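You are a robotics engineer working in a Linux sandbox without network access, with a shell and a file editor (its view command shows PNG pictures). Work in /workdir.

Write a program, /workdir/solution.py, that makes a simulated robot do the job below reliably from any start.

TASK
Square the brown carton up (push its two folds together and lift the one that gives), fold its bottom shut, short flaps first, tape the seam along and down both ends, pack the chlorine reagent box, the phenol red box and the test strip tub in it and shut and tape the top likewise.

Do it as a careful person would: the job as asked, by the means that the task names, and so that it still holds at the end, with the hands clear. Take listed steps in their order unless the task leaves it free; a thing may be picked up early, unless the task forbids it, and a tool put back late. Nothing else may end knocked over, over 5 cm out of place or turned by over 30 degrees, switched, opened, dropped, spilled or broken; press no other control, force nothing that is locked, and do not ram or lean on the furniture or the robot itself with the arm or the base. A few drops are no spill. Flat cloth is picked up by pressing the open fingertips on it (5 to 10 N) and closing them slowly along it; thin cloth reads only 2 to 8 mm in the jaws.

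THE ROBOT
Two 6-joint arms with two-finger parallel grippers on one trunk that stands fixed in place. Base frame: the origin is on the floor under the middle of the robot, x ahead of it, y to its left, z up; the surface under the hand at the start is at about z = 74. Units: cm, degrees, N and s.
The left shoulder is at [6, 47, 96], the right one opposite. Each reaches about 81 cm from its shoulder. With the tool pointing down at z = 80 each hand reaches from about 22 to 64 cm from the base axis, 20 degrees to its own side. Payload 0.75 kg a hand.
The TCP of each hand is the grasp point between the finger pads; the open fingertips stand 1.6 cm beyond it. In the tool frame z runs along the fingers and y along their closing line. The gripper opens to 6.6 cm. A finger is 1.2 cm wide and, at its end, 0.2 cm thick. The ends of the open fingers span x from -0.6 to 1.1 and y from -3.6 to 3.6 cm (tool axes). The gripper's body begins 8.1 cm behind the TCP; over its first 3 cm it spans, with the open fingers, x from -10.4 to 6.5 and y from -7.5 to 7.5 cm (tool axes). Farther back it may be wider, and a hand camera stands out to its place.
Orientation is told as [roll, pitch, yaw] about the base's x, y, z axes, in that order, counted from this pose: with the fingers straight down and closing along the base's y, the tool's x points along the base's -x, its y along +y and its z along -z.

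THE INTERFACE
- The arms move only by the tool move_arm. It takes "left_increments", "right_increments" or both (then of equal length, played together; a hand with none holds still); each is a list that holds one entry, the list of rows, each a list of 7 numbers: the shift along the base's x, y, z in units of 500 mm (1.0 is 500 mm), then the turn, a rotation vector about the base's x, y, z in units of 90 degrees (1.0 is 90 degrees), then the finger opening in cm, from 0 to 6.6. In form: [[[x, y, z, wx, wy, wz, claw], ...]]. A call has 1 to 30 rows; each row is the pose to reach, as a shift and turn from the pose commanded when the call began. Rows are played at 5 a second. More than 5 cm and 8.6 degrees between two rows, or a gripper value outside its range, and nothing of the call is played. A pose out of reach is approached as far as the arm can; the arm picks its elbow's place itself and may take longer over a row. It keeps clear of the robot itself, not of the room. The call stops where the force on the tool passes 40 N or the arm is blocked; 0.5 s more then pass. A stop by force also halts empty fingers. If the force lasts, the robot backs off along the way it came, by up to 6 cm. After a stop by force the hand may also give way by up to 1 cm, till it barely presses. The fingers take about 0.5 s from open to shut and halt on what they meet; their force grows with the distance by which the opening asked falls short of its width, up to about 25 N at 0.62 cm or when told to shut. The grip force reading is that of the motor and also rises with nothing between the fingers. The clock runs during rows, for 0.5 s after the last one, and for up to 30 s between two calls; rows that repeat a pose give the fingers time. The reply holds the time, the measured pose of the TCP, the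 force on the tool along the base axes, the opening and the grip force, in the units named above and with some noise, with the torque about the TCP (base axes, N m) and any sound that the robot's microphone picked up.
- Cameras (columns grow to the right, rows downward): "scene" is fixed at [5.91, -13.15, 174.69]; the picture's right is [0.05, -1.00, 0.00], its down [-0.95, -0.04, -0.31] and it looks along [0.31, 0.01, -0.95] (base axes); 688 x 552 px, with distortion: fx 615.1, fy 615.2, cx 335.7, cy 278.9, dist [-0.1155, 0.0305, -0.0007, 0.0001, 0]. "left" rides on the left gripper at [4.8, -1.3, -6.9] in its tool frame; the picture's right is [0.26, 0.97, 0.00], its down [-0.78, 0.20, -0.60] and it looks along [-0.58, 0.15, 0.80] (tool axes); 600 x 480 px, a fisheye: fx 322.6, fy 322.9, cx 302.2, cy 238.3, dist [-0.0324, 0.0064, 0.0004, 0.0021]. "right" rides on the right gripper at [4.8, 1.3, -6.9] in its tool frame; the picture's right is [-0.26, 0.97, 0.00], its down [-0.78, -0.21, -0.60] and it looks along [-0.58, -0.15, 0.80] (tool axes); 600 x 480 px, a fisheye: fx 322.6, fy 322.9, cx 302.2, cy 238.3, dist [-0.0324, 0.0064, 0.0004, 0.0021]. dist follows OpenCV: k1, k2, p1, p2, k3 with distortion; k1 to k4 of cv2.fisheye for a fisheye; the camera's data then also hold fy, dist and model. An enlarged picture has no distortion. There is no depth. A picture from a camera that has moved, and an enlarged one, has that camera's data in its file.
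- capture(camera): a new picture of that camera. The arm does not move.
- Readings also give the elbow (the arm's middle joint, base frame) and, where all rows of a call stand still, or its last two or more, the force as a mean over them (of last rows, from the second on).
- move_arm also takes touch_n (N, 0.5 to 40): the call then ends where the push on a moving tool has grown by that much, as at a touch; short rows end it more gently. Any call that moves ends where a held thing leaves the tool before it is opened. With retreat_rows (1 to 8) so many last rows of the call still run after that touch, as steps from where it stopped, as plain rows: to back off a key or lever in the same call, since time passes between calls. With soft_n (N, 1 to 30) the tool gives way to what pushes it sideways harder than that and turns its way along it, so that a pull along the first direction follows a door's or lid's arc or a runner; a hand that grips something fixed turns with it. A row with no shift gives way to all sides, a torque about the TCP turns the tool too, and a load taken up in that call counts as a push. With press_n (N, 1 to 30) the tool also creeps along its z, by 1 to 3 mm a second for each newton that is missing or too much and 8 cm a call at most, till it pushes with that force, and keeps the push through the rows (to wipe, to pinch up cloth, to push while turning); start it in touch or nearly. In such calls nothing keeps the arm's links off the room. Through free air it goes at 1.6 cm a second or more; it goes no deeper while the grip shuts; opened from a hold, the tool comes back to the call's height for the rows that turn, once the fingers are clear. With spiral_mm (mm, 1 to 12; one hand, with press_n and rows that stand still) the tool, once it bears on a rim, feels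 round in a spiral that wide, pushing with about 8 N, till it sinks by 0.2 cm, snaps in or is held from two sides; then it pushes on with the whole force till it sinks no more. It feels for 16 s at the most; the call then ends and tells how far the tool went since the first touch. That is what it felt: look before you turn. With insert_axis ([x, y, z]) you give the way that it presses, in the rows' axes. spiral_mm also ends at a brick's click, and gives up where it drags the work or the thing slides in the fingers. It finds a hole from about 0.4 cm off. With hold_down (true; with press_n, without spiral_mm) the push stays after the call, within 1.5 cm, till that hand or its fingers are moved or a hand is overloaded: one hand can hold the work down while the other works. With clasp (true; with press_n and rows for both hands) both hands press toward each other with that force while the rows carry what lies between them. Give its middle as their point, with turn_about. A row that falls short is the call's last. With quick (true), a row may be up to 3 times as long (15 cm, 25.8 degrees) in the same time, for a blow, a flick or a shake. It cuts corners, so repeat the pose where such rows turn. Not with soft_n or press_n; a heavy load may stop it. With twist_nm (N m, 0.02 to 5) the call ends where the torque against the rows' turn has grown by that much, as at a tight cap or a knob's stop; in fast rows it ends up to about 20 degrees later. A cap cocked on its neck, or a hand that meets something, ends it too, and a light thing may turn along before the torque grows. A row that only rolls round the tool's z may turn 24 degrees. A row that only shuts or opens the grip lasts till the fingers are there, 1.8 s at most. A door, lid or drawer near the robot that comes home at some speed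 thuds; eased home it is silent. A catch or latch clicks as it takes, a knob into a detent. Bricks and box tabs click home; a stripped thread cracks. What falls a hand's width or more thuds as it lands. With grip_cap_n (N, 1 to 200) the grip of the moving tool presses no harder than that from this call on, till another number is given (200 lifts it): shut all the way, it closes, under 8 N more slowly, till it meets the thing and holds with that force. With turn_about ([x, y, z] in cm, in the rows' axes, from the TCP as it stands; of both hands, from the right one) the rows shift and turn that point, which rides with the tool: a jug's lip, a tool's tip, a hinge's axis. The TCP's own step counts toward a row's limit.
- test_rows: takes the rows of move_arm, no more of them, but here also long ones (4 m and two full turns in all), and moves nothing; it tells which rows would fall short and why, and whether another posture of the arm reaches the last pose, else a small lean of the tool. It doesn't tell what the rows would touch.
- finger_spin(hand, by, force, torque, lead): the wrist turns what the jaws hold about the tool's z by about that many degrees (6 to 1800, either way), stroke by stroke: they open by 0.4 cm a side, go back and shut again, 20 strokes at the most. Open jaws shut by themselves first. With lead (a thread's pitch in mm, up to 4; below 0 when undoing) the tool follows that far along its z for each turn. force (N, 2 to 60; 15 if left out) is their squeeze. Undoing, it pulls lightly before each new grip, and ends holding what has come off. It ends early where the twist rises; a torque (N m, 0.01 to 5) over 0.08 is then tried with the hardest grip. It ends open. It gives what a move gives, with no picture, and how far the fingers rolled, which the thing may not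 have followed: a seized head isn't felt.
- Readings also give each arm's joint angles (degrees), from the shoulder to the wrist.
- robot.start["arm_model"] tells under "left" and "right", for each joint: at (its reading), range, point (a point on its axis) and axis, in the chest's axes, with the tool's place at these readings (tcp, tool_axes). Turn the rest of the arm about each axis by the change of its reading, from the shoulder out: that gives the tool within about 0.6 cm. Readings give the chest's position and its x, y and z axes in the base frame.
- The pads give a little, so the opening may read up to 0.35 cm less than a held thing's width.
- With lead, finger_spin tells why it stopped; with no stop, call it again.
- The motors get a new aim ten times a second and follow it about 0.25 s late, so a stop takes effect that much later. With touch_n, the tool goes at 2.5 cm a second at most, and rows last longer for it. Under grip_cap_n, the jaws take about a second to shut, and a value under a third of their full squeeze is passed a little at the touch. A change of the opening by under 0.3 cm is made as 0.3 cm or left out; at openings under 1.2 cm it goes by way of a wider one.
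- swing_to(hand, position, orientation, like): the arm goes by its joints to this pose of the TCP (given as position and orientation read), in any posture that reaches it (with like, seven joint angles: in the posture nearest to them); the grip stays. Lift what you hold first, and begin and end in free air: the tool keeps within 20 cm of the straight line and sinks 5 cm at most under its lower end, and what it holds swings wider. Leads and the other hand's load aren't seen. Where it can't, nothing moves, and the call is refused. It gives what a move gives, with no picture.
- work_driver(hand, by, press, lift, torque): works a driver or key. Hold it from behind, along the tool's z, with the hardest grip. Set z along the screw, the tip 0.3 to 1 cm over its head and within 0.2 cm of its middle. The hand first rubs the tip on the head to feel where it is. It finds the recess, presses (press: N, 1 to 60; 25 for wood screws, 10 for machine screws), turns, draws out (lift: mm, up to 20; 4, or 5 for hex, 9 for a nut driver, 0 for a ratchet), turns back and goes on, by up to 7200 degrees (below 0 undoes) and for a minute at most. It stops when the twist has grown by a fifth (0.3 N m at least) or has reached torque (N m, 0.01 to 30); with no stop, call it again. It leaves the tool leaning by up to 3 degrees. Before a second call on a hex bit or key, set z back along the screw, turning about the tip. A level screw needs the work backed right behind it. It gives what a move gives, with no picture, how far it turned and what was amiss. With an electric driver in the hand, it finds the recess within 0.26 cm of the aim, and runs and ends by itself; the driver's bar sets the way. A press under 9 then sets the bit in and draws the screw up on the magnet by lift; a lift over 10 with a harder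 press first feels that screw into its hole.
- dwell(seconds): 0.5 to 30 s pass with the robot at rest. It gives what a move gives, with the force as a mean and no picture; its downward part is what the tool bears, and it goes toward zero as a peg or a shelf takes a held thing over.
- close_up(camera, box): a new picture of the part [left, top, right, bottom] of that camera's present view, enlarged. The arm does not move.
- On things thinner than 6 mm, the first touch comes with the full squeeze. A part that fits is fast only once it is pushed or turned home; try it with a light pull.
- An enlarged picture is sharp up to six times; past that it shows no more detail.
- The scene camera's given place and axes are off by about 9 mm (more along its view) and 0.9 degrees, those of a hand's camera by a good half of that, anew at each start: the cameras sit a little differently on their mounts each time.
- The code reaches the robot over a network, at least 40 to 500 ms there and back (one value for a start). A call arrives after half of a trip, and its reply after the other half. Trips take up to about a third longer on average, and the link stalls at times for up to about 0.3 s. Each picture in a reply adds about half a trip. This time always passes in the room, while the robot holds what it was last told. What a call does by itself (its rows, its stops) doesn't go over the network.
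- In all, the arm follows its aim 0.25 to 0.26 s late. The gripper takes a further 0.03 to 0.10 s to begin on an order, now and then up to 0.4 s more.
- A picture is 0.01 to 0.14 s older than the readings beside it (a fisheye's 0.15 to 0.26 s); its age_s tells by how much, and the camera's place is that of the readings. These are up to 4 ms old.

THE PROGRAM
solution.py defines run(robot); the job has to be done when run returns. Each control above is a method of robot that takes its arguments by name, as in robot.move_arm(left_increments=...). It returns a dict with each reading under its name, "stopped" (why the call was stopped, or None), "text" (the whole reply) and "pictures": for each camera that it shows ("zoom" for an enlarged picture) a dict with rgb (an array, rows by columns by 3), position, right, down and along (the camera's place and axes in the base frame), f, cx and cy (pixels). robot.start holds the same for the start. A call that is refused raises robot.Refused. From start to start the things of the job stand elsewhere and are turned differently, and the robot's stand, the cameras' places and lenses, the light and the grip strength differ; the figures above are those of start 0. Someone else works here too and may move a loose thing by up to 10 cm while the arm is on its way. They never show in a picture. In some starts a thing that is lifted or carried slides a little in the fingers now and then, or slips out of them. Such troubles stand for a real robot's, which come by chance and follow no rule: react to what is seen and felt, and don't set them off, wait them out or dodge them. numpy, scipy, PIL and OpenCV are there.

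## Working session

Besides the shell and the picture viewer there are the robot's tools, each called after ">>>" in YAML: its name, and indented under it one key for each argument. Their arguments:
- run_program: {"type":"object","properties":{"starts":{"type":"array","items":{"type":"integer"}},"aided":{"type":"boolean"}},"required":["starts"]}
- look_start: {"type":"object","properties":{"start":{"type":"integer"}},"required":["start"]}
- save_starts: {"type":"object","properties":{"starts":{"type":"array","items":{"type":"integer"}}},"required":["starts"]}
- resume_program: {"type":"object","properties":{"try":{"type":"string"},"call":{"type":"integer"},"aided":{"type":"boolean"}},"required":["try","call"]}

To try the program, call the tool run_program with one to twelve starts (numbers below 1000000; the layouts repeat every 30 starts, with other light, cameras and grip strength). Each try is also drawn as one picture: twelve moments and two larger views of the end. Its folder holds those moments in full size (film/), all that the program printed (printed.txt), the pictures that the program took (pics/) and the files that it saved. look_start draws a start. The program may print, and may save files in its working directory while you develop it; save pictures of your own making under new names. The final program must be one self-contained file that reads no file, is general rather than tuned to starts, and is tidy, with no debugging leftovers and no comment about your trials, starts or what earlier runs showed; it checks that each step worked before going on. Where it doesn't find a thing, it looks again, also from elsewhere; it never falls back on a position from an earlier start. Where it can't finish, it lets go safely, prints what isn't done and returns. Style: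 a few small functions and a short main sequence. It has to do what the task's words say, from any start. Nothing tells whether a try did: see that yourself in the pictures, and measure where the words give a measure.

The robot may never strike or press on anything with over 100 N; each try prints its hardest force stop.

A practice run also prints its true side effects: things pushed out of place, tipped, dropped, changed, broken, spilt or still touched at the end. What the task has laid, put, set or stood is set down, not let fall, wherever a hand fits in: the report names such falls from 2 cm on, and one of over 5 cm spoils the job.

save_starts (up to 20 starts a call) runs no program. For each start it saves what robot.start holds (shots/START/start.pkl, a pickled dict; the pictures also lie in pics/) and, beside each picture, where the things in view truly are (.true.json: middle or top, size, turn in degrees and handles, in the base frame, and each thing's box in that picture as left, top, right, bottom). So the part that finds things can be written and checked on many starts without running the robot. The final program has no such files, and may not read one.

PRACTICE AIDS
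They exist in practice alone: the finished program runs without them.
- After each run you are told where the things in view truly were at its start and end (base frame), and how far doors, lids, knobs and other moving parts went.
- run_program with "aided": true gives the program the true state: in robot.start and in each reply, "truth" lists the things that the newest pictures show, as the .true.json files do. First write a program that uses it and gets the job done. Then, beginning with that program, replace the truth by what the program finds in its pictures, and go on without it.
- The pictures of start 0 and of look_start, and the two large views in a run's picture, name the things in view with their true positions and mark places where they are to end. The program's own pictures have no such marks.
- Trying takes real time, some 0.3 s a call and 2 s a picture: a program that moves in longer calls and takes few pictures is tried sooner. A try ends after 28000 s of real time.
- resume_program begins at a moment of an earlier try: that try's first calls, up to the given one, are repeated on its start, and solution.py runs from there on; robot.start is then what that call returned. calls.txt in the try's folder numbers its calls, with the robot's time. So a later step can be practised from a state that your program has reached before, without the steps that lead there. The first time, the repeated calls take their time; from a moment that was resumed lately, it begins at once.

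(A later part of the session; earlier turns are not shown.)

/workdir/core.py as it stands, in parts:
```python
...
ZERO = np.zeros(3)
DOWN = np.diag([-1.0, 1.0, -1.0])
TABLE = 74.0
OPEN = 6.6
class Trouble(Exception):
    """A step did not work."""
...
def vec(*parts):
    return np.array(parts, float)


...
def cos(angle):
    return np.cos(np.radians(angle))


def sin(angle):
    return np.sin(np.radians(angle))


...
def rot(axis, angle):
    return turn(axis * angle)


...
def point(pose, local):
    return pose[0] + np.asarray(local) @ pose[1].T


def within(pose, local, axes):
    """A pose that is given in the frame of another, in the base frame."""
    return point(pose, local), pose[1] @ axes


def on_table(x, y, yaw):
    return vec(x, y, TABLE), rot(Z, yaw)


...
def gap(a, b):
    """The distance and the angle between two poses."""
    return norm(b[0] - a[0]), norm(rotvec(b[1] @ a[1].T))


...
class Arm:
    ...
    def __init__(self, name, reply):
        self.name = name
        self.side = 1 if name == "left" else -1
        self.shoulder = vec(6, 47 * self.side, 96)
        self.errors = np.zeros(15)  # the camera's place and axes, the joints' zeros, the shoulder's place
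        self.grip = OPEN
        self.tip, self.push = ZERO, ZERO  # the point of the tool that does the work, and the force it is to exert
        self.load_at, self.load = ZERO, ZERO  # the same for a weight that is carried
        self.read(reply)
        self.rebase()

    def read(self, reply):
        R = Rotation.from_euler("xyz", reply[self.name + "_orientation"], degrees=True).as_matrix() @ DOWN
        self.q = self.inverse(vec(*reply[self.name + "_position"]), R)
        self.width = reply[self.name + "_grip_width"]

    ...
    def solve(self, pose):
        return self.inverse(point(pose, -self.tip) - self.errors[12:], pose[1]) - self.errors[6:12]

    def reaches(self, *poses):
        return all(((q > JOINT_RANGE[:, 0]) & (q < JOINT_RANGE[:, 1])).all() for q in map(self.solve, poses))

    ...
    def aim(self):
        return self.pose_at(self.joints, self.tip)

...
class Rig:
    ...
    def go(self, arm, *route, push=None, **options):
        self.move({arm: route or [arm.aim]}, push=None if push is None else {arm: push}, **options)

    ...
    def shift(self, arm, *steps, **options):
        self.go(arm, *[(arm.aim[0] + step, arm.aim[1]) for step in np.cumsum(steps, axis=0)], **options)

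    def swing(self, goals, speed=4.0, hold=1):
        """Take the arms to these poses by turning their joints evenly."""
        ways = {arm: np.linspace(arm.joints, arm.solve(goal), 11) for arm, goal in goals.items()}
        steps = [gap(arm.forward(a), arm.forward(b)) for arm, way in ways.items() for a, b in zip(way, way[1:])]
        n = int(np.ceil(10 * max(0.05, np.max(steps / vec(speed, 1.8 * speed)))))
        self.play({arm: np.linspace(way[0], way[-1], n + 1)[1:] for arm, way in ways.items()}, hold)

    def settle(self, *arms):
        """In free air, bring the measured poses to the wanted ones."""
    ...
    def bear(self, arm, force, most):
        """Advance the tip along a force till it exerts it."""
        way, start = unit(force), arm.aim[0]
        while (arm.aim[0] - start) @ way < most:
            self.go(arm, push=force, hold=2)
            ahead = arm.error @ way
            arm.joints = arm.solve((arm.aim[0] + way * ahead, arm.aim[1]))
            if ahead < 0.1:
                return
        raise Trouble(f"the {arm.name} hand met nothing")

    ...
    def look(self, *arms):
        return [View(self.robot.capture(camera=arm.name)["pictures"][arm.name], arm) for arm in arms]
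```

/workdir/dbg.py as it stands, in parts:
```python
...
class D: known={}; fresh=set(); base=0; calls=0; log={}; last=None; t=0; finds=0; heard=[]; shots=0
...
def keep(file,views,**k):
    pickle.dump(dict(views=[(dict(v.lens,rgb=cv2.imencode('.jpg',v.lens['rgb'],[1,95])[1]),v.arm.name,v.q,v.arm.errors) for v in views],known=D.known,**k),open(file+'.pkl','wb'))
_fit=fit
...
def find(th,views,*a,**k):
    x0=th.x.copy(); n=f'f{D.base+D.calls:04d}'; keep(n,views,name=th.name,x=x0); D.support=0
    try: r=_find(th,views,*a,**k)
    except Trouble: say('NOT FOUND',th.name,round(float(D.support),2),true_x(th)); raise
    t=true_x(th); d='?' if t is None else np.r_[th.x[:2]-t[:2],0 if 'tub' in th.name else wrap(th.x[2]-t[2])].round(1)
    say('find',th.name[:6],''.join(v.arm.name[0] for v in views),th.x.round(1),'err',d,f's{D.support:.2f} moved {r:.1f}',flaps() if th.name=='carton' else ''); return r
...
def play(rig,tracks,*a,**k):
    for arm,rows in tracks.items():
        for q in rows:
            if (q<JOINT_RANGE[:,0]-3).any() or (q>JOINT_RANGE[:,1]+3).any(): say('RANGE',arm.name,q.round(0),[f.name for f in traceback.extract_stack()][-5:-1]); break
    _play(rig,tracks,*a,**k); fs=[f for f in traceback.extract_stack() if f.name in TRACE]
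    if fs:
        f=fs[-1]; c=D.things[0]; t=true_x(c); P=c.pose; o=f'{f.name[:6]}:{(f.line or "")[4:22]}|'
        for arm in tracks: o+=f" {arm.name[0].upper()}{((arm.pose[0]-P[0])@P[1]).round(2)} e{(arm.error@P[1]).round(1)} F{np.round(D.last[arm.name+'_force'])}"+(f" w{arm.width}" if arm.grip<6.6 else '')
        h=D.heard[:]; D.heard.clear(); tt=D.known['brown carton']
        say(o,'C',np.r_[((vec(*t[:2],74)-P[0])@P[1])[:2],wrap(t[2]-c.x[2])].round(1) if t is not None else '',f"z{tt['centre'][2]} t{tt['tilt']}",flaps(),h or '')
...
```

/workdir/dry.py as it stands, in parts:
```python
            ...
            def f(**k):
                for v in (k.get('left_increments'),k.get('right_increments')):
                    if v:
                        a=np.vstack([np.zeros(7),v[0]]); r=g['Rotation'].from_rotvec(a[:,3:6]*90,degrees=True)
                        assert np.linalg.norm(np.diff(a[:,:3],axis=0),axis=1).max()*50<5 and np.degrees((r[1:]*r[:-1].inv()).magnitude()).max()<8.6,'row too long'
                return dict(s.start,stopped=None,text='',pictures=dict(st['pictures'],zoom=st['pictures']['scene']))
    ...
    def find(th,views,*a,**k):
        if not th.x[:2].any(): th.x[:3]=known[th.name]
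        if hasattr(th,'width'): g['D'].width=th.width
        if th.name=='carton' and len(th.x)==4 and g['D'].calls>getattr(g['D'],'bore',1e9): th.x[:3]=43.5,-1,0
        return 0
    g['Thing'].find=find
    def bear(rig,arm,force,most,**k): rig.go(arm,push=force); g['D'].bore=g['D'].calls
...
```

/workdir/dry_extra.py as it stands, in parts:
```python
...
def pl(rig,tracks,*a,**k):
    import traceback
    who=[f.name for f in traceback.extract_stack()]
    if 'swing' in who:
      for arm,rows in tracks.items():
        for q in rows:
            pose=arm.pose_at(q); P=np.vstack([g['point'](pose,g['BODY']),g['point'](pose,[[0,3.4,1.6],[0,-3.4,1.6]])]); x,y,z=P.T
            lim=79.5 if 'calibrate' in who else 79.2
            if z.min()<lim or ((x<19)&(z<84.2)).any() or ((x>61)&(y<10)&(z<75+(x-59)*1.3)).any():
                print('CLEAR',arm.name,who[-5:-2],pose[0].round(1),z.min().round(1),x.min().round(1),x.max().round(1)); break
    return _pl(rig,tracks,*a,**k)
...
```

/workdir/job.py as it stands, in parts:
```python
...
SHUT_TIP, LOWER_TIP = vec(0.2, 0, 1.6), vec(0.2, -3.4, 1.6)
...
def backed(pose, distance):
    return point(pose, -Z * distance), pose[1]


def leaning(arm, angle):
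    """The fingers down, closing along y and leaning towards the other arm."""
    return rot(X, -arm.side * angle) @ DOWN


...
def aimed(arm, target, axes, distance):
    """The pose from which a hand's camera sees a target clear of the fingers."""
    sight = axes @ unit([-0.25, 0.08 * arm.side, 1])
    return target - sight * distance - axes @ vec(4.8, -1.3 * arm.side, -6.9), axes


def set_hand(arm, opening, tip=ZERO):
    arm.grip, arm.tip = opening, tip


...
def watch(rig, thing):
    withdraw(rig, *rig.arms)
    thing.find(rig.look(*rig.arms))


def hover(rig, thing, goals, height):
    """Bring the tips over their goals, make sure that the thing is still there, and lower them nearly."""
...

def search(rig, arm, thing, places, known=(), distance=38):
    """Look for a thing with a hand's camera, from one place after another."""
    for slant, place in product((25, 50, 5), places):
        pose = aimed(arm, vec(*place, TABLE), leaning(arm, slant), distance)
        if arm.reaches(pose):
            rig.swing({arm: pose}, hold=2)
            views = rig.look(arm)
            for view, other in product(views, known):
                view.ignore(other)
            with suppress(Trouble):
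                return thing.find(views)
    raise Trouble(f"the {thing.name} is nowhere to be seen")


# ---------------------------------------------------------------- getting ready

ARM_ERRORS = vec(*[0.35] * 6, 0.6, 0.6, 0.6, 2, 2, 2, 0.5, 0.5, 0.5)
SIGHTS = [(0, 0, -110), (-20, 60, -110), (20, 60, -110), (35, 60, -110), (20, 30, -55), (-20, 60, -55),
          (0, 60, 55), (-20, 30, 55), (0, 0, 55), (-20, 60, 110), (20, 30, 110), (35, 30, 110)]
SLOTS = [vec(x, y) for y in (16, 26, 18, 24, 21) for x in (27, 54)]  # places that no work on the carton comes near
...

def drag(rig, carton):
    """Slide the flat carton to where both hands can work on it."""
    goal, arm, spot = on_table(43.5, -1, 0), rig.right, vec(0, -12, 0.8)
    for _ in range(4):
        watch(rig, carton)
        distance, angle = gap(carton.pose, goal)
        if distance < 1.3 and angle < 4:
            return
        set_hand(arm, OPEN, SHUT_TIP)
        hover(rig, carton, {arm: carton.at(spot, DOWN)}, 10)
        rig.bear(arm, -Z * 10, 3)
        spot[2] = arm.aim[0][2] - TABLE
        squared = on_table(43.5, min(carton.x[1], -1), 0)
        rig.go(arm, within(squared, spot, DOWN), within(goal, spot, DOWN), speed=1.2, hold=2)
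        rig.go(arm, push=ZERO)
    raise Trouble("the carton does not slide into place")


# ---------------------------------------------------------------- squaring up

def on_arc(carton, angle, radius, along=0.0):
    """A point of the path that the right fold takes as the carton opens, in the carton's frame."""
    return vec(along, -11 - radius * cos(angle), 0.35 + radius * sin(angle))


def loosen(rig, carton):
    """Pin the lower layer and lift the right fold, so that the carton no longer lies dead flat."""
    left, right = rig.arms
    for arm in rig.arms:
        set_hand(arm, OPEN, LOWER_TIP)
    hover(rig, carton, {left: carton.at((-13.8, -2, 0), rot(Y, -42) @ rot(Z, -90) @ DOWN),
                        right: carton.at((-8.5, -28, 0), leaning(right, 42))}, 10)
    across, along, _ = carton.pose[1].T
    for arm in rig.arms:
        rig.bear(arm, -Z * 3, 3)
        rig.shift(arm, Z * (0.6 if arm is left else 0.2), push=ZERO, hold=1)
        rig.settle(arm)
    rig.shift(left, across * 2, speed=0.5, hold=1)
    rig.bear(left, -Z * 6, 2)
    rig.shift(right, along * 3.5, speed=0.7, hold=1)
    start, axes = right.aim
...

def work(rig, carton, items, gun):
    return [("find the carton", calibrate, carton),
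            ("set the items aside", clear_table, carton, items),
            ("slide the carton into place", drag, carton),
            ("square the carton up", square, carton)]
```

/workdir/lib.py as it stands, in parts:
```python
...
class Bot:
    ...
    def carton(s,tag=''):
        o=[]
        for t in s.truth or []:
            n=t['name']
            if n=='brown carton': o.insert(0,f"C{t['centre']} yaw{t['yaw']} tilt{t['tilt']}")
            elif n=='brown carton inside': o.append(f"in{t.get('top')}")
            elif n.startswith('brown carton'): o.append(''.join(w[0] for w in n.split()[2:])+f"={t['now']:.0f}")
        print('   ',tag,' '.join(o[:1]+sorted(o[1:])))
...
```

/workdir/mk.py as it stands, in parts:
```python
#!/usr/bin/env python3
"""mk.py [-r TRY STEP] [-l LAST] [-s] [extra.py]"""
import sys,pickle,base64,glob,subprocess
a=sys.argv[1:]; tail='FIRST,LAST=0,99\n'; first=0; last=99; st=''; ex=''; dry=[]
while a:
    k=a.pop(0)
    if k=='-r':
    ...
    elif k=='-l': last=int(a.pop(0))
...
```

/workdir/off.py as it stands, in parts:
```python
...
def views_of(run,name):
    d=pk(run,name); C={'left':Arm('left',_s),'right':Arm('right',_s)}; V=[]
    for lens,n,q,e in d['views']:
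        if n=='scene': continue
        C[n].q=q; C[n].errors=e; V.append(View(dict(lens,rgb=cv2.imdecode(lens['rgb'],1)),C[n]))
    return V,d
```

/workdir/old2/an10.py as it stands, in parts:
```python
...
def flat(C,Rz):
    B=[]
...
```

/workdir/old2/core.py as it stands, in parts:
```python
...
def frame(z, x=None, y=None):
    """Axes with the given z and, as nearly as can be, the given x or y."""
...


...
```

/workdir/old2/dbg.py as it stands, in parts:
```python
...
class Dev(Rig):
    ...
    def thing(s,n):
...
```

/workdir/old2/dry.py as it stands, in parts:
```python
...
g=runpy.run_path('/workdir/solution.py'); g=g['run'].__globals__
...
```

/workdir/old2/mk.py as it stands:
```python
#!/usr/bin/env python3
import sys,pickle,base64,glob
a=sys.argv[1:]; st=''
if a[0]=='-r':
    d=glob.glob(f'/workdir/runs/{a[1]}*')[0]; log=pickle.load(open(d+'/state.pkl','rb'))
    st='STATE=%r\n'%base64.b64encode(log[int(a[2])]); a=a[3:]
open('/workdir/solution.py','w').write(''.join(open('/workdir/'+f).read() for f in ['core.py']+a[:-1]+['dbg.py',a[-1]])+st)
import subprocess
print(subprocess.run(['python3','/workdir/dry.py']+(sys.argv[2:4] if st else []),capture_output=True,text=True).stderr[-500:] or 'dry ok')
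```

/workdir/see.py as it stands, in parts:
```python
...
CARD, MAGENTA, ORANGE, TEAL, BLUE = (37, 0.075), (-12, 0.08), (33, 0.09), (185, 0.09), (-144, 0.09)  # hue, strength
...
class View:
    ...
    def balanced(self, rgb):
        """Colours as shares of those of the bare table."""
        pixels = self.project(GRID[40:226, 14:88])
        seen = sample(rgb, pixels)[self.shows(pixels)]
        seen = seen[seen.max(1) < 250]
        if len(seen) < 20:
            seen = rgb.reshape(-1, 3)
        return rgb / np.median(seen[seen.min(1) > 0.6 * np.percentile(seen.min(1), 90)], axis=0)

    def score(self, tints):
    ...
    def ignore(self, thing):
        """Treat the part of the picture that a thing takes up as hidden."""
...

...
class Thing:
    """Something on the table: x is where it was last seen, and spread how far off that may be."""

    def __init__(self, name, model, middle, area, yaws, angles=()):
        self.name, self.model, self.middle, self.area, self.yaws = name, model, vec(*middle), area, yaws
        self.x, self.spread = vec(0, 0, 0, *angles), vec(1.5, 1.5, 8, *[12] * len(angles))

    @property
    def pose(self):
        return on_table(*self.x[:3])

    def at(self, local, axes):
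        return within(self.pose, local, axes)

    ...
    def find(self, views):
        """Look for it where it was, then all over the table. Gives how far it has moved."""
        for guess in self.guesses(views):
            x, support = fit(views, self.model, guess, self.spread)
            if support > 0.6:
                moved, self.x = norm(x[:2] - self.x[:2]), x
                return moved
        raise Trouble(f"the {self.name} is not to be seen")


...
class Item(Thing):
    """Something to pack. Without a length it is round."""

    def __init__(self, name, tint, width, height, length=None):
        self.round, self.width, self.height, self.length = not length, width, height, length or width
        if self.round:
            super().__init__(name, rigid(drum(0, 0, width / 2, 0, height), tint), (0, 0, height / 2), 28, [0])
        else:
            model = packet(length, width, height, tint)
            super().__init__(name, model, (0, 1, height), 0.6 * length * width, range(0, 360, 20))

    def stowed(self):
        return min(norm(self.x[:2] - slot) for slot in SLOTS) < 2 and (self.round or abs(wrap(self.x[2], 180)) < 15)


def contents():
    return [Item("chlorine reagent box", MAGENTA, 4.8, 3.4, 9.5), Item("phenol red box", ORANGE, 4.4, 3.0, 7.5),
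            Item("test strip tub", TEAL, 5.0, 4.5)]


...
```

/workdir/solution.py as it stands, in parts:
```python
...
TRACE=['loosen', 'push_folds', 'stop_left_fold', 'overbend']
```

```bash
cd /workdir/old2 && for f in e31 e32 e33 e34 e36 e37 e38 e39 e40 e41 e42 e43 e44 e45; do echo "#### $f"; cat $f.py; done; grep -n "def frame" -A8 core.py
```

```text
#### e31
def main(b,L,R):
    b.look('scene')
    M,Rz=vec(40.25,0.7,74),rot(Z,-1.3); w,u,_=Rz.T
    def pose(a,d,h):
        Q=Rz@rot(X,-a.side*5)@rot(Z,a.side*45)@DOWN
        return M+u*a.side*(11.2-d)+Z*(17.3+h)-Q@[0.2,0,1.6],Q
    b.wait(25); b.line('held')
    both(b,lambda a:pose(a,3.5,-3),speed=1)
    both(b,lambda a:pose(a,3,4),speed=2)
    both(b,lambda a:pose(a,-8,13),speed=3,grip=OPEN); L.resync(); R.resync(); b.look('scene'); b.line('free')
    b.go(R,[40,-30,105],DOWN)
    M,Rz=stand(b); w,u,_=Rz.T
    P=M-w*7.7+Z*23.5; Q=Rz@rot(Z,90)@DOWN
    b.go(L,P+Z*7,Q,4); b.settle(L); b.go(L,P,speed=1.5); b.go(L,grip=0,hold=3); b.shift(L,Z*0.6); b.line('grip',L)
    M1,R1=vec(37,-2,74),rot(Z,-90)
    def f(s):
        m,r=between((M,Rz),(M1,R1),s); return m+r@[-7.7,0,24.1],r@rot(Z,90)@DOWN
    b.via(L,*[f(s) for s in np.linspace(0,1,7)[1:]],speed=1.5,hold=1); b.shift(L,-Z*0.5); b.line('turned',L)
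    b.go(L,grip=4,hold=2); b.shift(L,Z*8); b.look('scene'); b.line('free',L)
    M,Rz=stand(b,True); w,u,_=Rz.T; print(M,heading(w))
    def pose(a,t,r=4.5,out=0,dip=None):
        dip=min(t,42) if dip is None else dip
        Q=Rz@rot(X,a.side*dip)@frame(-a.side*Y,x=-Z)
        return M+u*a.side*(7.7+out-r*sin(t)+0.2*cos(t))+Z*(17.7+r*cos(t)+0.2*sin(t))-Q@[0.2,0,1.6],Q
    both(b,lambda a:pose(a,0,12,8,30),speed=3,grip=5)
    both(b,lambda a:pose(a,0,4.5,2),speed=3); b.settle(L,R); b.look('scene')
    for t in [0,15,30,45,60,75,90,100]:
        both(b,lambda a:pose(a,t),speed=1); b.line(f't{t}',L,R)
    b.wait(25); b.line('held')
    both(b,lambda a:pose(a,35,6,0,42),speed=1)
    both(b,lambda a:pose(a,0,12,8,42),speed=3); b.snap('scene'); b.line('free')
#### e32
def main(b,L,R):
    b.look('scene')
    M,Rz=stand(b,True); w,u,_=Rz.T; print(M,heading(w))
    def pose(a,d,h,dip=45,half=3.3):
        Q=Rz@rot(X,a.side*dip)@frame(-a.side*Y,x=-X)
        up=np.sign(Q[2,1])
        return M+u*a.side*(7.85-d)+Z*(17.9+h)-Q@[0.2,up*half,1.6],Q
    for a in b.arms: print(a.q,a.solve(pose(a,0,4),a.q))
    both(b,lambda a:pose(a,-8,12),speed=3,grip=OPEN)
    f,g=R,L
    both(b,lambda a:pose(a,-2.5,4.6 if a is f else 3.0),speed=3); b.settle(L,R)
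    for d,h,e in [(0.3,4.6,0.3),(1.5,4.5,1),(3,4.3,1.7),(4.3,3.8,2),(5,2.8,1.7),(5,1.5,1),(4.7,0.2,0.3)]:
        both(b,lambda a:pose(a,d,h) if a is f else pose(a,e,3),speed=1); b.line(f'{d},{h}',L,R)
    b.go(g,*pose(g,0,4.6),speed=1)
    for d,h,e in [(1.5,4.5,1),(3,4.3,1.5),(4.3,3.8,1.7),(5,2.8,1.5),(5,1.5,1),(4.7,0.2,0.3)]:
        both(b,lambda a:pose(a,d,h) if a is g else pose(a,4.7+e,0.2),speed=1); b.line(f'{d},{h}',L,R)
    b.snap('scene'); b.wait(25); b.line('held')
    for k in ((3.5,2),(2,5),(-6,9)): both(b,lambda a:pose(a,*k),speed=1.5)
    b.look('scene'); b.line('free')
    b.go(L,[30,20,110],DOWN)
    takegun(b); b.snap('scene'); gline(b)
    M,Rz=stand(b,True); w,u,_=Rz.T; print(M,heading(w)); b.mem['M']=M,Rz
    Q=Rz@rot(Z,180)@DOWN
    b.go(L,M-w*5+Z*28,Q,OPEN); b.settle(L)
    for h in [3.5,2,1,0.2,-0.2]:
        b.go(L,M-w*5+Z*(17.9+1.6+h),speed=1,hold=1); b.line(f'{h}',L)
    b.snap('scene'); b.snap('left')
#### e33
def gfit(b,tag=''):
    b.look('right'); R=b.right; g=b.thing('blue tape gun')
    c=R.R.T@(np.array(g['centre'])-R.p); h=R.R.T@(np.array(g['handles'][0])-R.p) if 'handles' in g else c*0
    d=c-h
    print(f"[{b.n}] {tag} c{c.round(1)} h{h.round(1)} pitch {np.degrees(np.arctan2(d[2],-d[0])):.0f} side {np.degrees(np.arctan2(d[1],np.hypot(d[0],d[2]))):.0f} w{R.width} F{R.force.round(0)} e{R.error.round(1)} tilt{g['tilt']}")
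def main(b,L,R):
    b.go(L,[30,20,108],DOWN)
    b.go(R,[42,-55,100],DOWN,OPEN); R.resync(); b.look('right')
    g=b.thing('blue tape gun'); Rg=rot(Z,g['yaw']); G=np.array(g['centre']); P=G+Rg@[-3.4,-1.7,-0.7]
    b.via(R,(P+Z*12,Rg@DOWN),(P+Z*4,)); b.settle(R); b.go(R,P,speed=1,hold=1); b.settle(R); gfit(b,'at'); b.snap('right')
    b.go(R,grip=0,hold=3,grip_cap_n=200); gfit(b,'shut')
    b.shift(R,Z*3,speed=0.5,hold=1); gfit(b,'up3')
    b.shift(R,Z*10,speed=1,hold=1); gfit(b,'up13'); b.wait(5); gfit(b,'wait')
    b.mem['grip']=vec(-3.4,-1.7,-0.7); b.mem['home']=P,Rg; b.mem['tilt']=90
    p,Q=gunpose(b,vec(50,-35,90),gunR(-X,0),90)
    b.go(R,p,Q,speed=2,hold=2); gfit(b,'vertical'); b.snap('right'); b.snap('scene'); print(R.q)
    for a in (30,60,0):
        b.go(R,p,gunpose(b,p,gunR(-X,a),90)[1],hold=2); gfit(b,f'lean{a}')
#### e34
def main(b,L,R):
    for f in (15,8,5):
        b.go(R,hold=5,grip_cap_n=f); gfit(b,f'cap{f}')
    b.go(R,hold=5,grip_cap_n=200); gfit(b,'full'); ro,G=gtrue(b); print(ro,G); b.snap('right')
    M,Rz=vec(36.55,-1.3,74),rot(Z,0.5); w,u,_=Rz.T
    Q=Rz@rot(Z,180)@DOWN
    b.via(L,(M-w*7+u*8+Z*28,Q,OPEN),(M-w*7+Z*25,)); b.settle(L)
    b.go(L,M-w*7+Z*19,speed=1,hold=1)
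    for k in range(5):
        b.line('',L)
        if L.p[2]<93.9: break
        b.shift(L,-Z*0.6,hold=1)
    b.mem['M']=M,Rz; b.mem['ro']=ro,G
    def P(s,z,lean,y=0):
        Rt=gunR(-w,lean)@G.T; return M*[1,1,0]+w*s+u*y+Z*z-Rt@ro,Rt
    def gl(tag): b.line(f'{tag} ro{(R.p+R.R@ro).round(1)}',R)
    b.go(R,*P(15,88,10,-12),speed=2); b.go(R,*P(14.5,87,10),hold=1); b.settle(R); b.snap('right'); gl('near'); print(gtrue(b)[0])
    for s in (13.2,12.5,11.8,11.2):
        b.go(R,*P(s,87,10),hold=1,speed=1); gl(f's{s}')
    for z in (89,91):
        b.go(R,*P(11.2,z,10),hold=1,speed=0.7); gl(f'z{z}')
    b.snap('right'); print(gtrue(b)[0])
    for s,z in ((11.3,92.2),(10.5,92.5),(8,92.3),(5,92.3)):
        b.go(R,*P(s,z,10),hold=1,speed=0.7); gl(f'{s},{z}')
    b.snap('scene',at=[47,-1,92]); b.snap('right'); print(gtrue(b)[0]); b.snap('left'); others(b)
#### e36
def main(b,L,R):
    P={L:vec(48,36,75.6),R:vec(50,-36,75.6)}
    P[L]=vec(53,30,75.6)
    both(b,lambda a:(P[a]+Z*20,DOWN),speed=3); both(b,lambda a:(P[a]+Z*1,DOWN),speed=3)
    for dz in (0.5,1,1.5,2,2.5): both(b,lambda a:(P[a]-Z*dz,DOWN),hold=2)
    for d,ax,an in [((1.2,0,0),X,0),((-1.2,0,0),X,0),((0,1.2,0),X,0),((0,-1.2,0),X,0),((0,0,0),X,5),((0,0,0),X,-5),((0,0,0),Y,5),((0,0,0),Y,-5),((0,0,0),Z,4),((0,0,0),Z,-4),((0,0,0),Z,0)]:
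        both(b,lambda a:(P[a]-Z*2.5+d,rot(ax,an)@DOWN),hold=3)
    both(b,lambda a:(P[a]+Z*10,DOWN),hold=2)
    for k,(p,Q) in enumerate([((40,20,95),rot(X,-40)@DOWN),((30,10,100),rot(X,-80)@DOWN),((45,30,105),rot(Y,-50)@DOWN),((30,40,90),rot(Z,-60)@DOWN),((35,15,88),rot(Z,50)@DOWN)]):
        m=np.diag([1,-1,1.])
        both(b,lambda a:(vec(*p),Q) if a is L else (m@p,m@Q@m),speed=3,hold=3)
#### e37
def main(b,L,R):
    b.swing(L,vec(30,20,108),DOWN)
    takegun2(b); gfit(b,'hang')
    b.swing(R,vec(48,-32,112),gunR(-X,0)@rot(Y,90)@GT,speed=2,hold=2); gfit(b,'level')
    for f in (12,8,6): b.go(R,hold=5,grip_cap_n=f); gfit(b,f'cap{f}')
    b.go(R,hold=5,grip_cap_n=200); retrue(b); R.load_at=b.mem['ro'][0]*0.35
    M,Rz=vec(36.55,-1.3,74),rot(Z,0.5); w,u,_=Rz.T; b.mem['M']=M,Rz
    Q=Rz@rot(Z,180)@DOWN
    b.swing(L,M-w*8+u*8+Z*27,Q); b.go(L,M-w*8+Z*25,Q,OPEN); b.settle(L)
    b.go(L,M-w*8+Z*20,speed=1,hold=1,push=-Z*12); b.line('',L)
    b.bear(L,-Z*18); b.line('bear',L)
    b.go(R,*gP(b,14.5,90,10,-14),speed=2); b.go(R,*gP(b,14.5,87,10),hold=1); b.settle(R); retrue(b); b.snap('right')
#### e38
def main(b,L,R):
    M,Rz=b.mem['M']; w,u,_=Rz.T; M[1]=-1.15; retrue(b)
    b.go(L,R=rot(w,-3)@L.aim[1],hold=1); b.bear(L,-Z*18); b.line('left',L)
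    b.go(R,*gP(b,14,87,10),speed=1); b.settle(R); print(b.bear(R,-w*2.5)); gl(b,'wall'); s,z=gS(b); retrue(b)
    b.go(R,*gP(b,s,91,10),speed=0.5,hold=1); gl(b,'up'); retrue(b)
    top=93.5
    b.go(R,*gP(b,s-0.1,92.6,10),speed=0.4,push=-w*1)
    b.go(R,*gP(b,s-0.9,93.8,10),speed=0.4,push=0*Z)
    b.go(R,*gP(b,10.7,93.9,10),speed=0.4,hold=1); gl(b); b.bear(R,-Z*10); gl(b); retrue(b); top=gS(b)[1]
    b.go(R,*gP(b,7,top,10),speed=0.4,hold=1); gl(b); retrue(b)
    b.go(R,*gP(b,3,top,10),speed=0.4,hold=1); gl(b); retrue(b); b.snap('scene',at=[43,-1,92],half=70)
    b.go(L,push=0*Z); b.via(L,(L.aim[0]+Z*4,),(L.aim[0]+Z*8+u*20,)); b.look('scene'); gl(b,'left off')
    for k,le in ((-3,25),(-9,35)):
        b.go(R,*gP(b,k,top,le),speed=0.4,hold=1); gl(b); retrue(b)
    b.snap('scene',at=[36,-1,92],half=90)
#### e39
def main(b,L,R):
    M,Rz=b.mem['M']; w,u,_=Rz.T; top=93.4; b.mem['side']=7
    b.swing(L,vec(50,13,95),frame(vec(0,-1,-0.5),x=X@rot(Z,180)),hold=1); b.snap('left'); b.snap('left',at=[47.9,-1,89],half=70); b.swing(L,vec(38,16,104),DOWN)
    b.go(R,*gP(b,-9,top,48),speed=0.6,hold=1); gl(b); retrue(b)
    Q=Rz@rot(X,-7)@DOWN
    b.swing(L,M+w*2+u*12+Z*26,Q); b.go(L,M+w*2+u*4.5+Z*22,Q,2.0); b.settle(L)
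    b.bear(L,-Z*12); b.line('left',L)
    b.go(R,*gP(b,-11.2,top,48),speed=0.4,hold=1,push=-Z*6); gl(b); retrue(b)
    for a in (30,60,90):
        n=-w*sin(a)+Z*cos(a)
        b.go(R,*gP(b,-11.3-1.6*sin(a),top-1.6+1.6*cos(a),48),speed=0.4,hold=1,push=-n*4); gl(b,str(a))
    print(b.bear(R,w*4)); gl(b); retrue(b); s,z=gS(b)
    for z in (89,86):
        b.go(R,*gP(b,s,z,48),speed=0.4,hold=1); gl(b); retrue(b)
    b.snap('scene',at=[25,-1,90],half=70)
    b.go(R,*gP(b,s-1,86,48),speed=0.5,push=0*Z); gl(b)
    b.go(R,*gP(b,s-3,89,40),speed=1,hold=1); gl(b)
    b.go(R,*gP(b,s-2,100,30),speed=2,hold=1); gl(b)
    b.go(R,*gP(b,0,102,10,-25),speed=2,hold=1); gl(b)
    b.go(L,push=0*Z); b.via(L,(L.aim[0]+Z*4,),(L.aim[0]+Z*8+u*20,)); b.look('scene'); gl(b,'left off')
    b.snap('scene',at=[25,-1,90],half=57); b.snap('scene',at=[36,-1,90],half=120)
#### e40
def main(b,L,R):
    M,Rz=b.mem['M']; w,u,_=Rz.T; M[1]=-1.45
    b.go(R,*gP(b,-11.5,93.7,48),speed=0.4,hold=1,push=0*Z); gl(b)
    b.go(R,*gP(b,-13,93.3,47),speed=0.4,hold=1); gl(b); retrue(b)
    b.go(R,*gP(b,-14,91.3,46),speed=0.4,hold=1); gl(b); retrue(b)
    print(b.bear(R,w*5,most=2.5)); gl(b); retrue(b); s,z=gS(b)
    for z in (89,87,85.5):
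        b.go(R,*gP(b,s,z,45),speed=0.4,hold=1); gl(b); retrue(b)
    b.snap('right')
    b.go(R,*gP(b,s-1,85.5,44),speed=0.5,push=0*Z); gl(b)
    b.go(R,*gP(b,s-3,88,40),speed=1,hold=1); gl(b)
    b.go(R,*gP(b,s-2,100,30),speed=2,hold=1); gl(b)
    b.go(R,*gP(b,0,102,10,-25),speed=2,hold=1); gl(b)
    b.go(L,push=0*Z); b.via(L,(L.aim[0]+Z*4,),(L.aim[0]+Z*8+u*20,)); b.look('scene'); gl(b,'left off')
    b.snap('scene',at=[25,-1,90],half=57)
    b.swing(L,vec(51,13,93),frame(vec(-0.2,-1,-0.5),x=X+Z*0.5),hold=1); b.snap('left'); b.snap('left',at=[47.9,-1,89],half=70)
#### e41
def main(b,L,R):
    M,Rz=b.mem['M']; w,u,_=Rz.T; b.mem['side']=0; ears(b)
    b.go(R,*gP(b,0,102,3,-25),hold=1); b.go(R,hold=5,grip_cap_n=12); b.go(R,hold=5,grip_cap_n=200); retrue(b)
    Q=Rz@rot(Z,180)@DOWN
    b.swing(L,M-w*8+u*12+Z*26,Q); b.go(L,M-w*8+Z*23,Q,OPEN); b.settle(L); b.bear(L,-Z*18); b.line('left',L)
    b.go(R,*gP(b,9,97,10,-8),speed=2); b.go(R,*gP(b,9,95,10),hold=1); b.settle(R); retrue(b)
    for f,le in ((1.5,10),(3,10),(5,10),(8,10),(8,-10),(8,-18)):
        b.go(R,*gP(b,9,94.2,le),speed=1,push=0*Z); b.settle(R); b.bear(R,-Z*f); z=gS(b)[1]
        b.go(R,*gP(b,4.5,z,le),speed=0.4,hold=1); gl(b,f'top f{f} lean{le}'); b.go(R,*gP(b,4.5,94.2,le),push=0*Z)
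    retrue(b)
    for f,le in ((8,10),):
        b.go(R,*gP(b,14.5,95,le),speed=1.5); b.go(R,*gP(b,14,86,le),speed=1.5); b.settle(R); retrue(b); b.bear(R,-w*2); s=gS(b)[0]
        b.play({R:R.rows_to()*4,L:L.rows_to()*4},push={R:-w*f,L:w*(f-3)-Z*18},hold=1); gl(b); retrue(b); b.line('',L)
        b.go(R,*gP(b,s,91,le),speed=0.4,hold=1); gl(b,f'wall f{f} lean{le}'); retrue(b)
        b.play({R:R.rows_to()*4,L:L.rows_to()*4},push={R:0*w,L:-Z*18},hold=1); b.go(R,*gP(b,14.5,91,le))
#### e42
def main(b,L,R):
    M,Rz=b.mem['M']; w,u,_=Rz.T; b.mem['side']=5; ears(b); M[1]=-1.8
    b.go(R,*gP(b,4.5,96,5),push=0*Z)
    b.go(L,push=0*Z); b.via(L,(L.aim[0]+Z*4,),(L.aim[0]+Z*8+u*22,))
    for le,s0 in ((60,9.5),(72,9.5),(84,9.5),(93,9.5),(-20,-4),(-28,-4)):
        b.go(R,*gP(b,s0,96,le),speed=2); b.settle(R); retrue(b); b.go(R,*gP(b,s0,94.2,le),speed=1);  b.bear(R,-Z*3); z=gS(b)[1]; gl(b,'on')
        b.go(R,*gP(b,s0-5.5,z,le),speed=0.4,hold=1); gl(b,f'top lean{le}'); b.go(R,*gP(b,s0-5.5,96,le),push=0*Z)
    b.go(R,*gP(b,0,102,3,-25),hold=1); gl(b)
    b.swing(L,vec(40,6,104),frame(vec(1,-0.7,-0.35),x=Z),hold=1); b.snap('left'); t=[t for t in b.truth if 'leaflet' in t['name']]; print(t)
    for dy in (-9,9): b.snap('left',at=np.array(t[0]['centre'])+Y*dy,half=110)
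#### e43
def main(b,L,R):
    M,Rz=b.mem['M']; w,u,_=Rz.T; b.mem['side']=4; ears(b); M[1]=-1.8
    gG(b,4.9,95.5,-5,push=0*Z); gG(b,14.5,95.5,12); retrue(b)
    for f in (4,6,8):
        gG(b,14,86.5,8); b.settle(R); retrue(b); gG(b,14,86.5,8); b.settle(R); b.bear(R,-w*2); s=gS(b)[0]; gl(b,'touch')
        b.play({R:R.rows_to()*4,L:L.rows_to()*4},push={R:-w*f,L:w*(f-3)-Z*18},hold=1); retrue(b)
        gG(b,s,86.5,8,hold=2); gl(b,'on'); retrue(b); b.line('',L)
        gG(b,s,91,8,speed=0.4,hold=1); gl(b,f'wall f{f}'); retrue(b)
        b.play({R:R.rows_to()*4,L:L.rows_to()*4},push={R:0*w,L:-Z*18},hold=1); gG(b,14.5,91,8)
    gG(b,14.5,97,15); gG(b,5,100,15,-25,speed=2); gl(b); lookfar(b)
#### e44
def main(b,L,R):
    rng=np.random.default_rng(1); b.look('scene'); C,Rz=b.cpose(); F=C-Rz[:,1]*7.5
    park={L:vec(30,42,108),R:vec(28,-50,108)}
    for a in b.arms: b.swing(a,park[a],DOWN)
    b.snap('scene','s')
    for a in b.arms:
        k=0
        for t in range(3000):
            z=unit(vec(rng.uniform(-0.5,1.2),-a.side*rng.uniform(-0.5,1.8),-1))
            p,Q=lookpose(a,F+rng.normal(0,3,3)*[1,1,0],z,rng.uniform(-150,150),rng.uniform(24,42))
            if p[2]<86 or p[0]>48 or p[0]<20 or not pathok(a,p,Q): continue
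            b.swing(a,p,Q,hold=2,speed=4); b.snap(a.name,f'{a.name}{k:02d}'); k+=1
            if k==14: break
        for p in (park[a],park[a]-Z*8):
            if pathok(a,p,DOWN): b.swing(a,p,DOWN); break
        else: print('no park'); b.shift(a,Y*a.side*20)
#### e45
def main(b,L,R):
    M,Rz=b.mem['M']; w,u,_=Rz.T; M[1]=-1.45; ears(b)
    b.bear(L,-Z*18); b.line('L',L)
    gG(b,-11.5,93.7,48,speed=0.4,hold=1,push=0*Z); gG(b,-13,93.3,47,speed=0.4); gG(b,-14,91.0,46,speed=0.4,hold=1); gl(b); retrue(b)
    for f in (7,10):
        gG(b,-13.6,90.8,45,speed=0.6,hold=1); b.settle(R); retrue(b); gG(b,-13.0,90.8,45,hold=1); retrue(b)
        s=-13
        b.play({R:R.rows_to()*5,L:L.rows_to()*5},push={R:w*f,L:-w*(f-4)-Z*18},hold=1); gl(b,f'on {f}'); retrue(b); b.line('',L)
        for z in (88,85.5):
            gG(b,s,z,44,speed=0.4,hold=1); gl(b); retrue(b)
        b.play({R:R.rows_to()*5,L:L.rows_to()*5},push={R:0*w,L:-Z*18},hold=1); gG(b,-14.5,86,44,hold=1); gl(b,'off')
    gG(b,-15,89,40); gG(b,-14,100,30,speed=2); gG(b,0,102,10,-25,speed=2,hold=1); gl(b)
    b.go(L,push=0*Z); b.via(L,(L.aim[0]+Z*4,),(L.aim[0]+Z*8+u*20,))
    b.swing(L,vec(20,12,98),frame(vec(0.3,-1,-0.7),x=-X),hold=1); b.snap('left'); b.snap('left',at=[25.3,-1.5,89],half=80)
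54:def frame(z, x=None, y=None):
55-    """Axes with the given z and, as nearly as can be, the given x or y."""
56-    z = unit(z)
57-    y = unit(np.cross(z, x if y is None else np.cross(y, z)))
58-    return np.column_stack([np.cross(y, z), y, z])
59-
60-
61-def between(a, b, share):
62-    """The pose that lies this share of the way from a to b."""
```

View /workdir/start0/pics/000_scene.png

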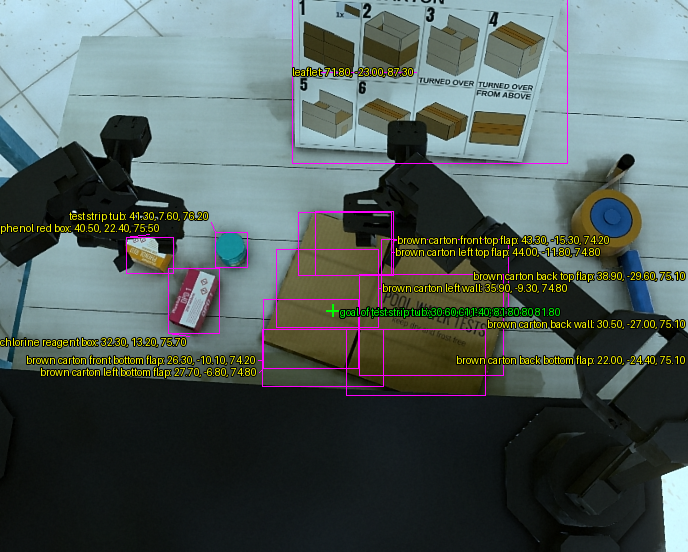

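```bash
cd /workdir && python3 - <<'E'
import re
def sub(f,a,b):
    s=open(f).read(); assert s.count(a)==1,(f,a,s.count(a)); open(f,'w').write(s.replace(a,b))
sub('core.py','''            self.go(arm, push=force, hold=2)
            ahead = arm.error @ way
            arm.joints = arm.solve((arm.aim[0] + way * ahead, arm.aim[1]))
            if ahead < 0.1:
                return
''','''            before = arm.pose[0]
            self.shift(arm, way * (max(arm.error @ way, 0) + 0.35), push=force, hold=2)
            lack = -arm.error @ way
            if lack > (0.25 if (arm.pose[0] - before) @ way < 0.1 else 0.7):
                return self.shift(arm, -way * lack)
''')
sub('core.py','''        self.grip = OPEN
''','''        self.whites = []  # the table's colour in its camera's pictures
        self.grip = OPEN
''')
sub('see.py','''        return rgb / np.median(seen[seen.min(1) > 0.6 * np.percentile(seen.min(1), 90)], axis=0)
''','''        self.arm.whites.append(np.median(seen[seen.min(1) >= 0.6 * np.percentile(seen.min(1), 90)], axis=0))
        return rgb / np.median(self.arm.whites[:15], axis=0).astype(np.float32)
''')
sub('see.py','''    """Something on the table: x is where it was last seen, and spread how far off that may be."""
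''','''    """Something on the table: x is where it was last seen, and spread how far off that may be."""

    proof = 0.6  # the share of its outline that the pictures must bear out
''')
sub('see.py','if support > 0.6:','if support > self.proof:')
sub('see.py','''    """Something to pack. Without a length it is round."""
''','''    """Something to pack. Without a length it is round."""

    proof = 0.45
''')
sub('see.py','Item("test strip tub", TEAL, 5.0, 4.5)','Item("test strip tub", TEAL, 4.85, 4.5)')
sub('job.py','''def search(rig, arm, thing, places, known=(), distance=38):
    """Look for a thing with a hand's camera, from one place after another."""
    for slant, place in product((25, 50, 5), places):
        pose = aimed(arm, vec(*place, TABLE), leaning(arm, slant), distance)
        if arm.reaches(pose):
            rig.swing({arm: pose}, hold=2)
            views = rig.look(arm)
            for view, other in product(views, known):
                view.ignore(other)
            with suppress(Trouble):
                return thing.find(views)
    raise Trouble(f"the {thing.name} is nowhere to be seen")
''','''def search(rig, arm, thing, places, known=(), distance=38):
    """Look for a thing with a hand's camera from one place after another, till a second look bears it out."""
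    def look_at(place, slants):
        poses = [aimed(arm, vec(*place, TABLE), leaning(arm, slant), distance) for slant in slants]
        for pose in islice(filter(arm.reaches, poses), 1):
            rig.swing({arm: pose}, hold=2)
            views = rig.look(arm)
            for other in known:
                views[0].ignore(other)
            return thing.find(views)
        raise Trouble("out of reach")

    for slant, place in product((25, 50, 5), places):
        with suppress(Trouble):
            look_at(place, [slant])
            if look_at(point(thing.pose, thing.middle)[:2], [slant + more for more in (15, -15, 30, 45)]) < 4:
                return
    raise Trouble(f"the {thing.name} is nowhere to be seen")
''')
s=open('job.py').read()
i=s.index('def drag('); j=s.index('def work(')
s=s[:i]+'''def drag(rig, carton):
    """Slide the flat carton to where both hands can work on it."""
    goal, arm, spot = on_table(43.5, -1, 0), rig.right, vec(0, -12, 0.8)
    for _ in range(4):
        watch(rig, carton)
        distance, angle = gap(carton.pose, goal)
        if distance < 1.6 and angle < 5:
            return
        set_hand(arm, OPEN, SHUT_TIP)
        hover(rig, carton, {arm: carton.at(spot, DOWN)}, 10)
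        rig.bear(arm, -Z * 10, 3)
        spot[2] = arm.aim[0][2] - TABLE
        squared = on_table(43.5, min(carton.x[1], -1), 0)
        rig.go(arm, within(squared, spot, DOWN), within(goal, spot, DOWN), speed=1.2, hold=2)
        rig.shift(arm, -arm.error * (1, 1, 0), hold=2)
        rig.shift(arm, arm.error * (1, 1, 0), push=ZERO)
    raise Trouble("the carton does not slide into place")


# ---------------------------------------------------------------- squaring up

def on_arc(carton, angle, radius, along=0.0):
    """A point of the path that the right fold takes as the carton opens, in the carton's frame."""
    return vec(along, -11 - radius * cos(angle), 0.35 + radius * sin(angle))


def loosen(rig, carton):
    """Pin the lower layer and lift the right fold, so that the carton no longer lies dead flat."""
    left, right = rig.arms
    for arm in rig.arms:
        set_hand(arm, OPEN, LOWER_TIP)
    hover(rig, carton, {left: carton.at((-13.8, 4, 0), rot(Y, -42) @ rot(Z, -90) @ DOWN),
                        right: carton.at((-8.5, -28, 0), leaning(right, 42))}, 10)
    across, along, _ = carton.pose[1].T
    for arm in rig.arms:
        rig.bear(arm, -Z * 3, 3)
        rig.shift(arm, Z * (0.6 if arm is left else 0.2), push=ZERO, hold=1)
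        rig.settle(arm)
    rig.shift(left, across * 2, speed=0.5, hold=1)
    rig.bear(left, -Z * 6, 2)
    rig.shift(right, along * 3.5, speed=0.7, hold=1)
    start, axes = right.aim
    arc = [(start + (along * (1 - cos(angle)) + Z * sin(angle)) * 15, axes) for angle in (0, 10, 20, 30)]
    rig.go(right, *arc, speed=1, hold=10)
    rig.go(right, *arc[::-1], (start - along * 4.5 + Z * 0.3, axes), speed=1.5)
    rig.shift(left, Z * 1.2 - across * 0.6, Z * 6 - across, push=ZERO)


def stop_left_fold(rig, carton, right_goal):
    """Set the left fingertips on the table beside the left fold, while the right hand gets ready."""
    left = rig.left
    set_hand(left, 0, SHUT_TIP)
    hover(rig, carton, {left: carton.at((0, 11.9, 0), leaning(left, 45)), rig.right: right_goal}, 8)
    rig.bear(left, -Z * 3, 3)


def push_folds(rig, carton):
    """Push the two folds together and lead the right one, which gives, upward."""
    arm, axes = rig.right, leaning(rig.right, 38)
    set_hand(arm, 0, SHUT_TIP)
    first = carton.x[3]
    stop_left_fold(rig, carton, carton.at(on_arc(carton, first, 17) - Z * 1.5, axes))
    rig.go(arm, *[carton.at(on_arc(carton, angle, 14.3), axes) for angle in np.linspace(first, 100, 10)],
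           speed=1, hold=10)
    rig.go(arm, *[carton.at(on_arc(carton, angle, 15.5), axes) for angle in (90, 75, 60)], speed=1.5)
    rig.shift(arm, carton.pose[1] @ (0, -6, 3))


def overbend(rig, carton, farthest):
    """Take the upper right corner between the fingers and lead it past square, for it springs back."""
    arm = rig.right

    def corner(angle, radius):
        return carton.at(on_arc(carton, angle, radius), leaning(arm, 90 - max(42, angle / 2 + 5)))

    set_hand(arm, 2.2)
    first = min(carton.x[3], 88)
    stop_left_fold(rig, carton, backed(corner(first, 15.3), 4))
    rig.go(arm, *[corner(angle, 15.3) for angle in np.linspace(first, 88, 6)], corner(88, 14.8), speed=1)
    rig.shift(rig.left, carton.pose[1] @ (0, 2, 3), carton.pose[1] @ (0, 12, 14), push=ZERO)
    rig.go(arm, *[corner(angle, 15) for angle in np.linspace(95, farthest, 6)], speed=1, hold=10)
    rig.go(arm, *[corner(angle, 15.6) for angle in np.linspace(farthest, 85, 6)], speed=1.5)
    rig.go(arm, backed(arm.aim, 5))


def square(rig, carton):
    farthest = 128
    for _ in range(9):
        watch(rig, carton)
        if carton.x[3] > 87:
            return
        if carton.x[3] > 30:
            overbend(rig, carton, farthest)
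            farthest, carton.x[3] = min(farthest + 5, 135), 90
        elif carton.x[3] > 6:
            push_folds(rig, carton)
            carton.x[3] = 45
        else:
            drag(rig, carton)
            loosen(rig, carton)
    raise Trouble("the carton does not stay square")


'''+s[j:]
open('job.py','w').write(s)
sub('dbg.py',"v.arm.name,v.q,v.arm.errors) for v in views],known=D.known","v.arm.name,v.q,v.arm.errors) for v in views],whites={v.arm.name:v.arm.whites[:15] for v in views},known=D.known")
sub('off.py',"C[n].q=q; C[n].errors=e;","C[n].q=q; C[n].errors=e; C[n].whites=list(d.get('whites',{}).get(n,C[n].whites));")
E
sed -i 's/^    g\[.Thing.\].find=find/&/' dry.py
python3 mk.py -t loosen,push_folds,overbend,stop_left_fold,drag
```

```text
12 dry ['[27] == 1 set the items aside t=0']
 Traceback (most recent call last):
  File "/workdir/dry.py", line 38, in <module>
    with contextlib.redirect_stdout(o): g['run'](Mock())
                                        ~~~~~~~~^^^^^^^^
  File "/workdir/solution.py", line 1042, in run
    attempt(rig,step,*args)
    ~~~~~~~^^^^^^^^^^^^^^^^
  File "/workdir/solution.py", line 929, in attempt
    return step(rig, *things)
  File "/workdir/solution.py", line 785, in clear_table
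    search(rig, rig.left, item, ITEM_AREA, [carton])
    ~~~~~~^^^^^^^^^^^^^^^^^^^^^^^^^^^^^^^^^^^^^^^^^^
  File "/workdir/solution.py", line 688, in search
    look_at(place, [slant])
    ~~~~~~~^^^^^^^^^^^^^^^^
  File "/workdir/solution.py", line 682, in look_at
    views[0].ignore(other)
    ~~~~~^^^
IndexError: list index out of range
```

```bash
cd /workdir && cat > ed.py <<'E'
def sub(f,a,b):
    s=open('/workdir/'+f).read(); assert s.count(a)==1,(f,a,s.count(a)); open('/workdir/'+f,'w').write(s.replace(a,b))
def cut(f,a,b,new):
    """replace from the start of a up to (not including) b"""
    s=open('/workdir/'+f).read(); assert s.count(a)==1,(f,a,s.count(a)); i=s.index(a); j=s.index(b,i+1) if b else len(s); open('/workdir/'+f,'w').write(s[:i]+new+s[j:])
E
python3 - <<'E'
from ed import *
sub('job.py','''            for other in known:
                views[0].ignore(other)
''','''            for view, other in product(views, known):
                view.ignore(other)
''')
sub('job.py','''    first = carton.x[3]
    stop_left_fold(rig, carton, carton.at(on_arc(carton, first, 17) - Z * 1.5, axes))
    rig.go(arm, *[carton.at(on_arc(carton, angle, 14.3), axes) for angle in np.linspace(first, 100, 10)],
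           speed=1, hold=10)
''','''    stop_left_fold(rig, carton, carton.at((0, -28, -0.6), axes))
    arc = [carton.at(on_arc(angle, 14.3), axes) for angle in np.linspace(carton.x[3] - 4, 100, 11)]
    rig.go(arm, *arc, speed=1, hold=10)
''')
s=open('job.py').read().replace('on_arc(carton, angle, radius, along=0.0)','on_arc(angle, radius)').replace('vec(along, -11','vec(0, -11').replace('on_arc(carton, ','on_arc(')
open('job.py','w').write(s)
sub('dry.py','''        return 0
''','''        import traceback
        if th.name=='carton' and len(th.x)==4 and th.x[3]<6 and 'square' in [f.name for f in traceback.extract_stack()]:
            g['D'].sq=getattr(g['D'],'sq',0)+1
            if g['D'].sq>3: th.x[3]=10
        return 0
''')
E
python3 mk.py -t loosen,push_folds,overbend,stop_left_fold,drag; python3 dry.py $(seq 0 29) 2>&1 | grep -v "== end" | head
```

```text
12 dry ['[55] == 2 slide the carton into place t=0']
 Traceback (most recent call last):
  File "/workdir/dry.py", line 42, in <module>
    with contextlib.redirect_stdout(o): g['run'](Mock())
                                        ~~~~~~~~^^^^^^^^
  File "/workdir/solution.py", line 1041, in run
    attempt(rig,step,*args)
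    ~~~~~~~^^^^^^^^^^^^^^^^
  File "/workdir/solution.py", line 928, in attempt
    return step(rig, *things)
  File "/workdir/solution.py", line 809, in drag
    watch(rig, carton)
    ~~~~~^^^^^^^^^^^^^
  File "/workdir/solution.py", line 661, in watch
    withdraw(rig, *rig.arms)
    ~~~~~~~~^^^^^^^^^^^^^^^^
  File "/workdir/solution.py", line 652, in withdraw
    rise(rig, *arms)
    ~~~~^^^^^^^^^^^^
  File "/workdir/solution.py", line 647, in rise
    rig.move(routes, push=dict.fromkeys(arms, ZERO))
    ~~~~~~~~^^^^^^^^^^^^^^^^^^^^^^^^^^^^^^^^^^^^^^^^
  File "/workdir/solution.py", line 252, in move
    self.play(tracks, push=push, **options)
    ~~~~~~~~~^^^^^^^^^^^^^^^^^^^^^^^^^^^^^^
  File "/workdir/solution.py", line 1013, in play
    h=D.heard[:]; D.heard.clear(); tt=D.known['brown carton']
                                      ~~~~~~~^^^^^^^^^^^^^^^^
KeyError: 'brown carton'

0 dry ['[61] == 2 slide the carton into place t=0']
Traceback (most recent call last):
  File "/workdir/dry.py", line 42, in <module>
    with contextlib.redirect_stdout(o): g['run'](Mock())
                                        ~~~~~~~~^^^^^^^^
  File "/workdir/solution.py", line 1041, in run
    attempt(rig,step,*args)
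    ~~~~~~~^^^^^^^^^^^^^^^^
  File "/workdir/solution.py", line 928, in attempt
    return step(rig, *things)
```

```bash
cd /workdir && python3 - <<'E'
from ed import *
sub('dbg.py',"fs=[f for f in traceback.extract_stack() if f.name in TRACE]\n    if fs:","st=traceback.extract_stack(); fs=[f for f in st if f.name in TRACE]\n    if fs and 'brown carton' in D.known and not any(f.name in ('withdraw','swing','settle','rise') for f in st):")
E
python3 mk.py -t loosen,push_folds,overbend,stop_left_fold,drag; python3 dry.py $(seq 0 29) 2>&1 | grep -v "== end" | head
```

```text
12 dry ['[102] == end t=0']
 
20
 dry
 CLEAR left ['attempt', 'calibrate', 'swing'] [26.2  7.8 91.5] 83.6 13.9 32.8
 CLEAR right ['attempt', 'calibrate', 'swing'] [ 26.2 -40.4  91.5] 83.6 13.9 32.8
 CLEAR right ['attempt', 'calibrate', 'swing'] [ 25.6 -39.4  90.5] 84.0 14.4 33.1
```

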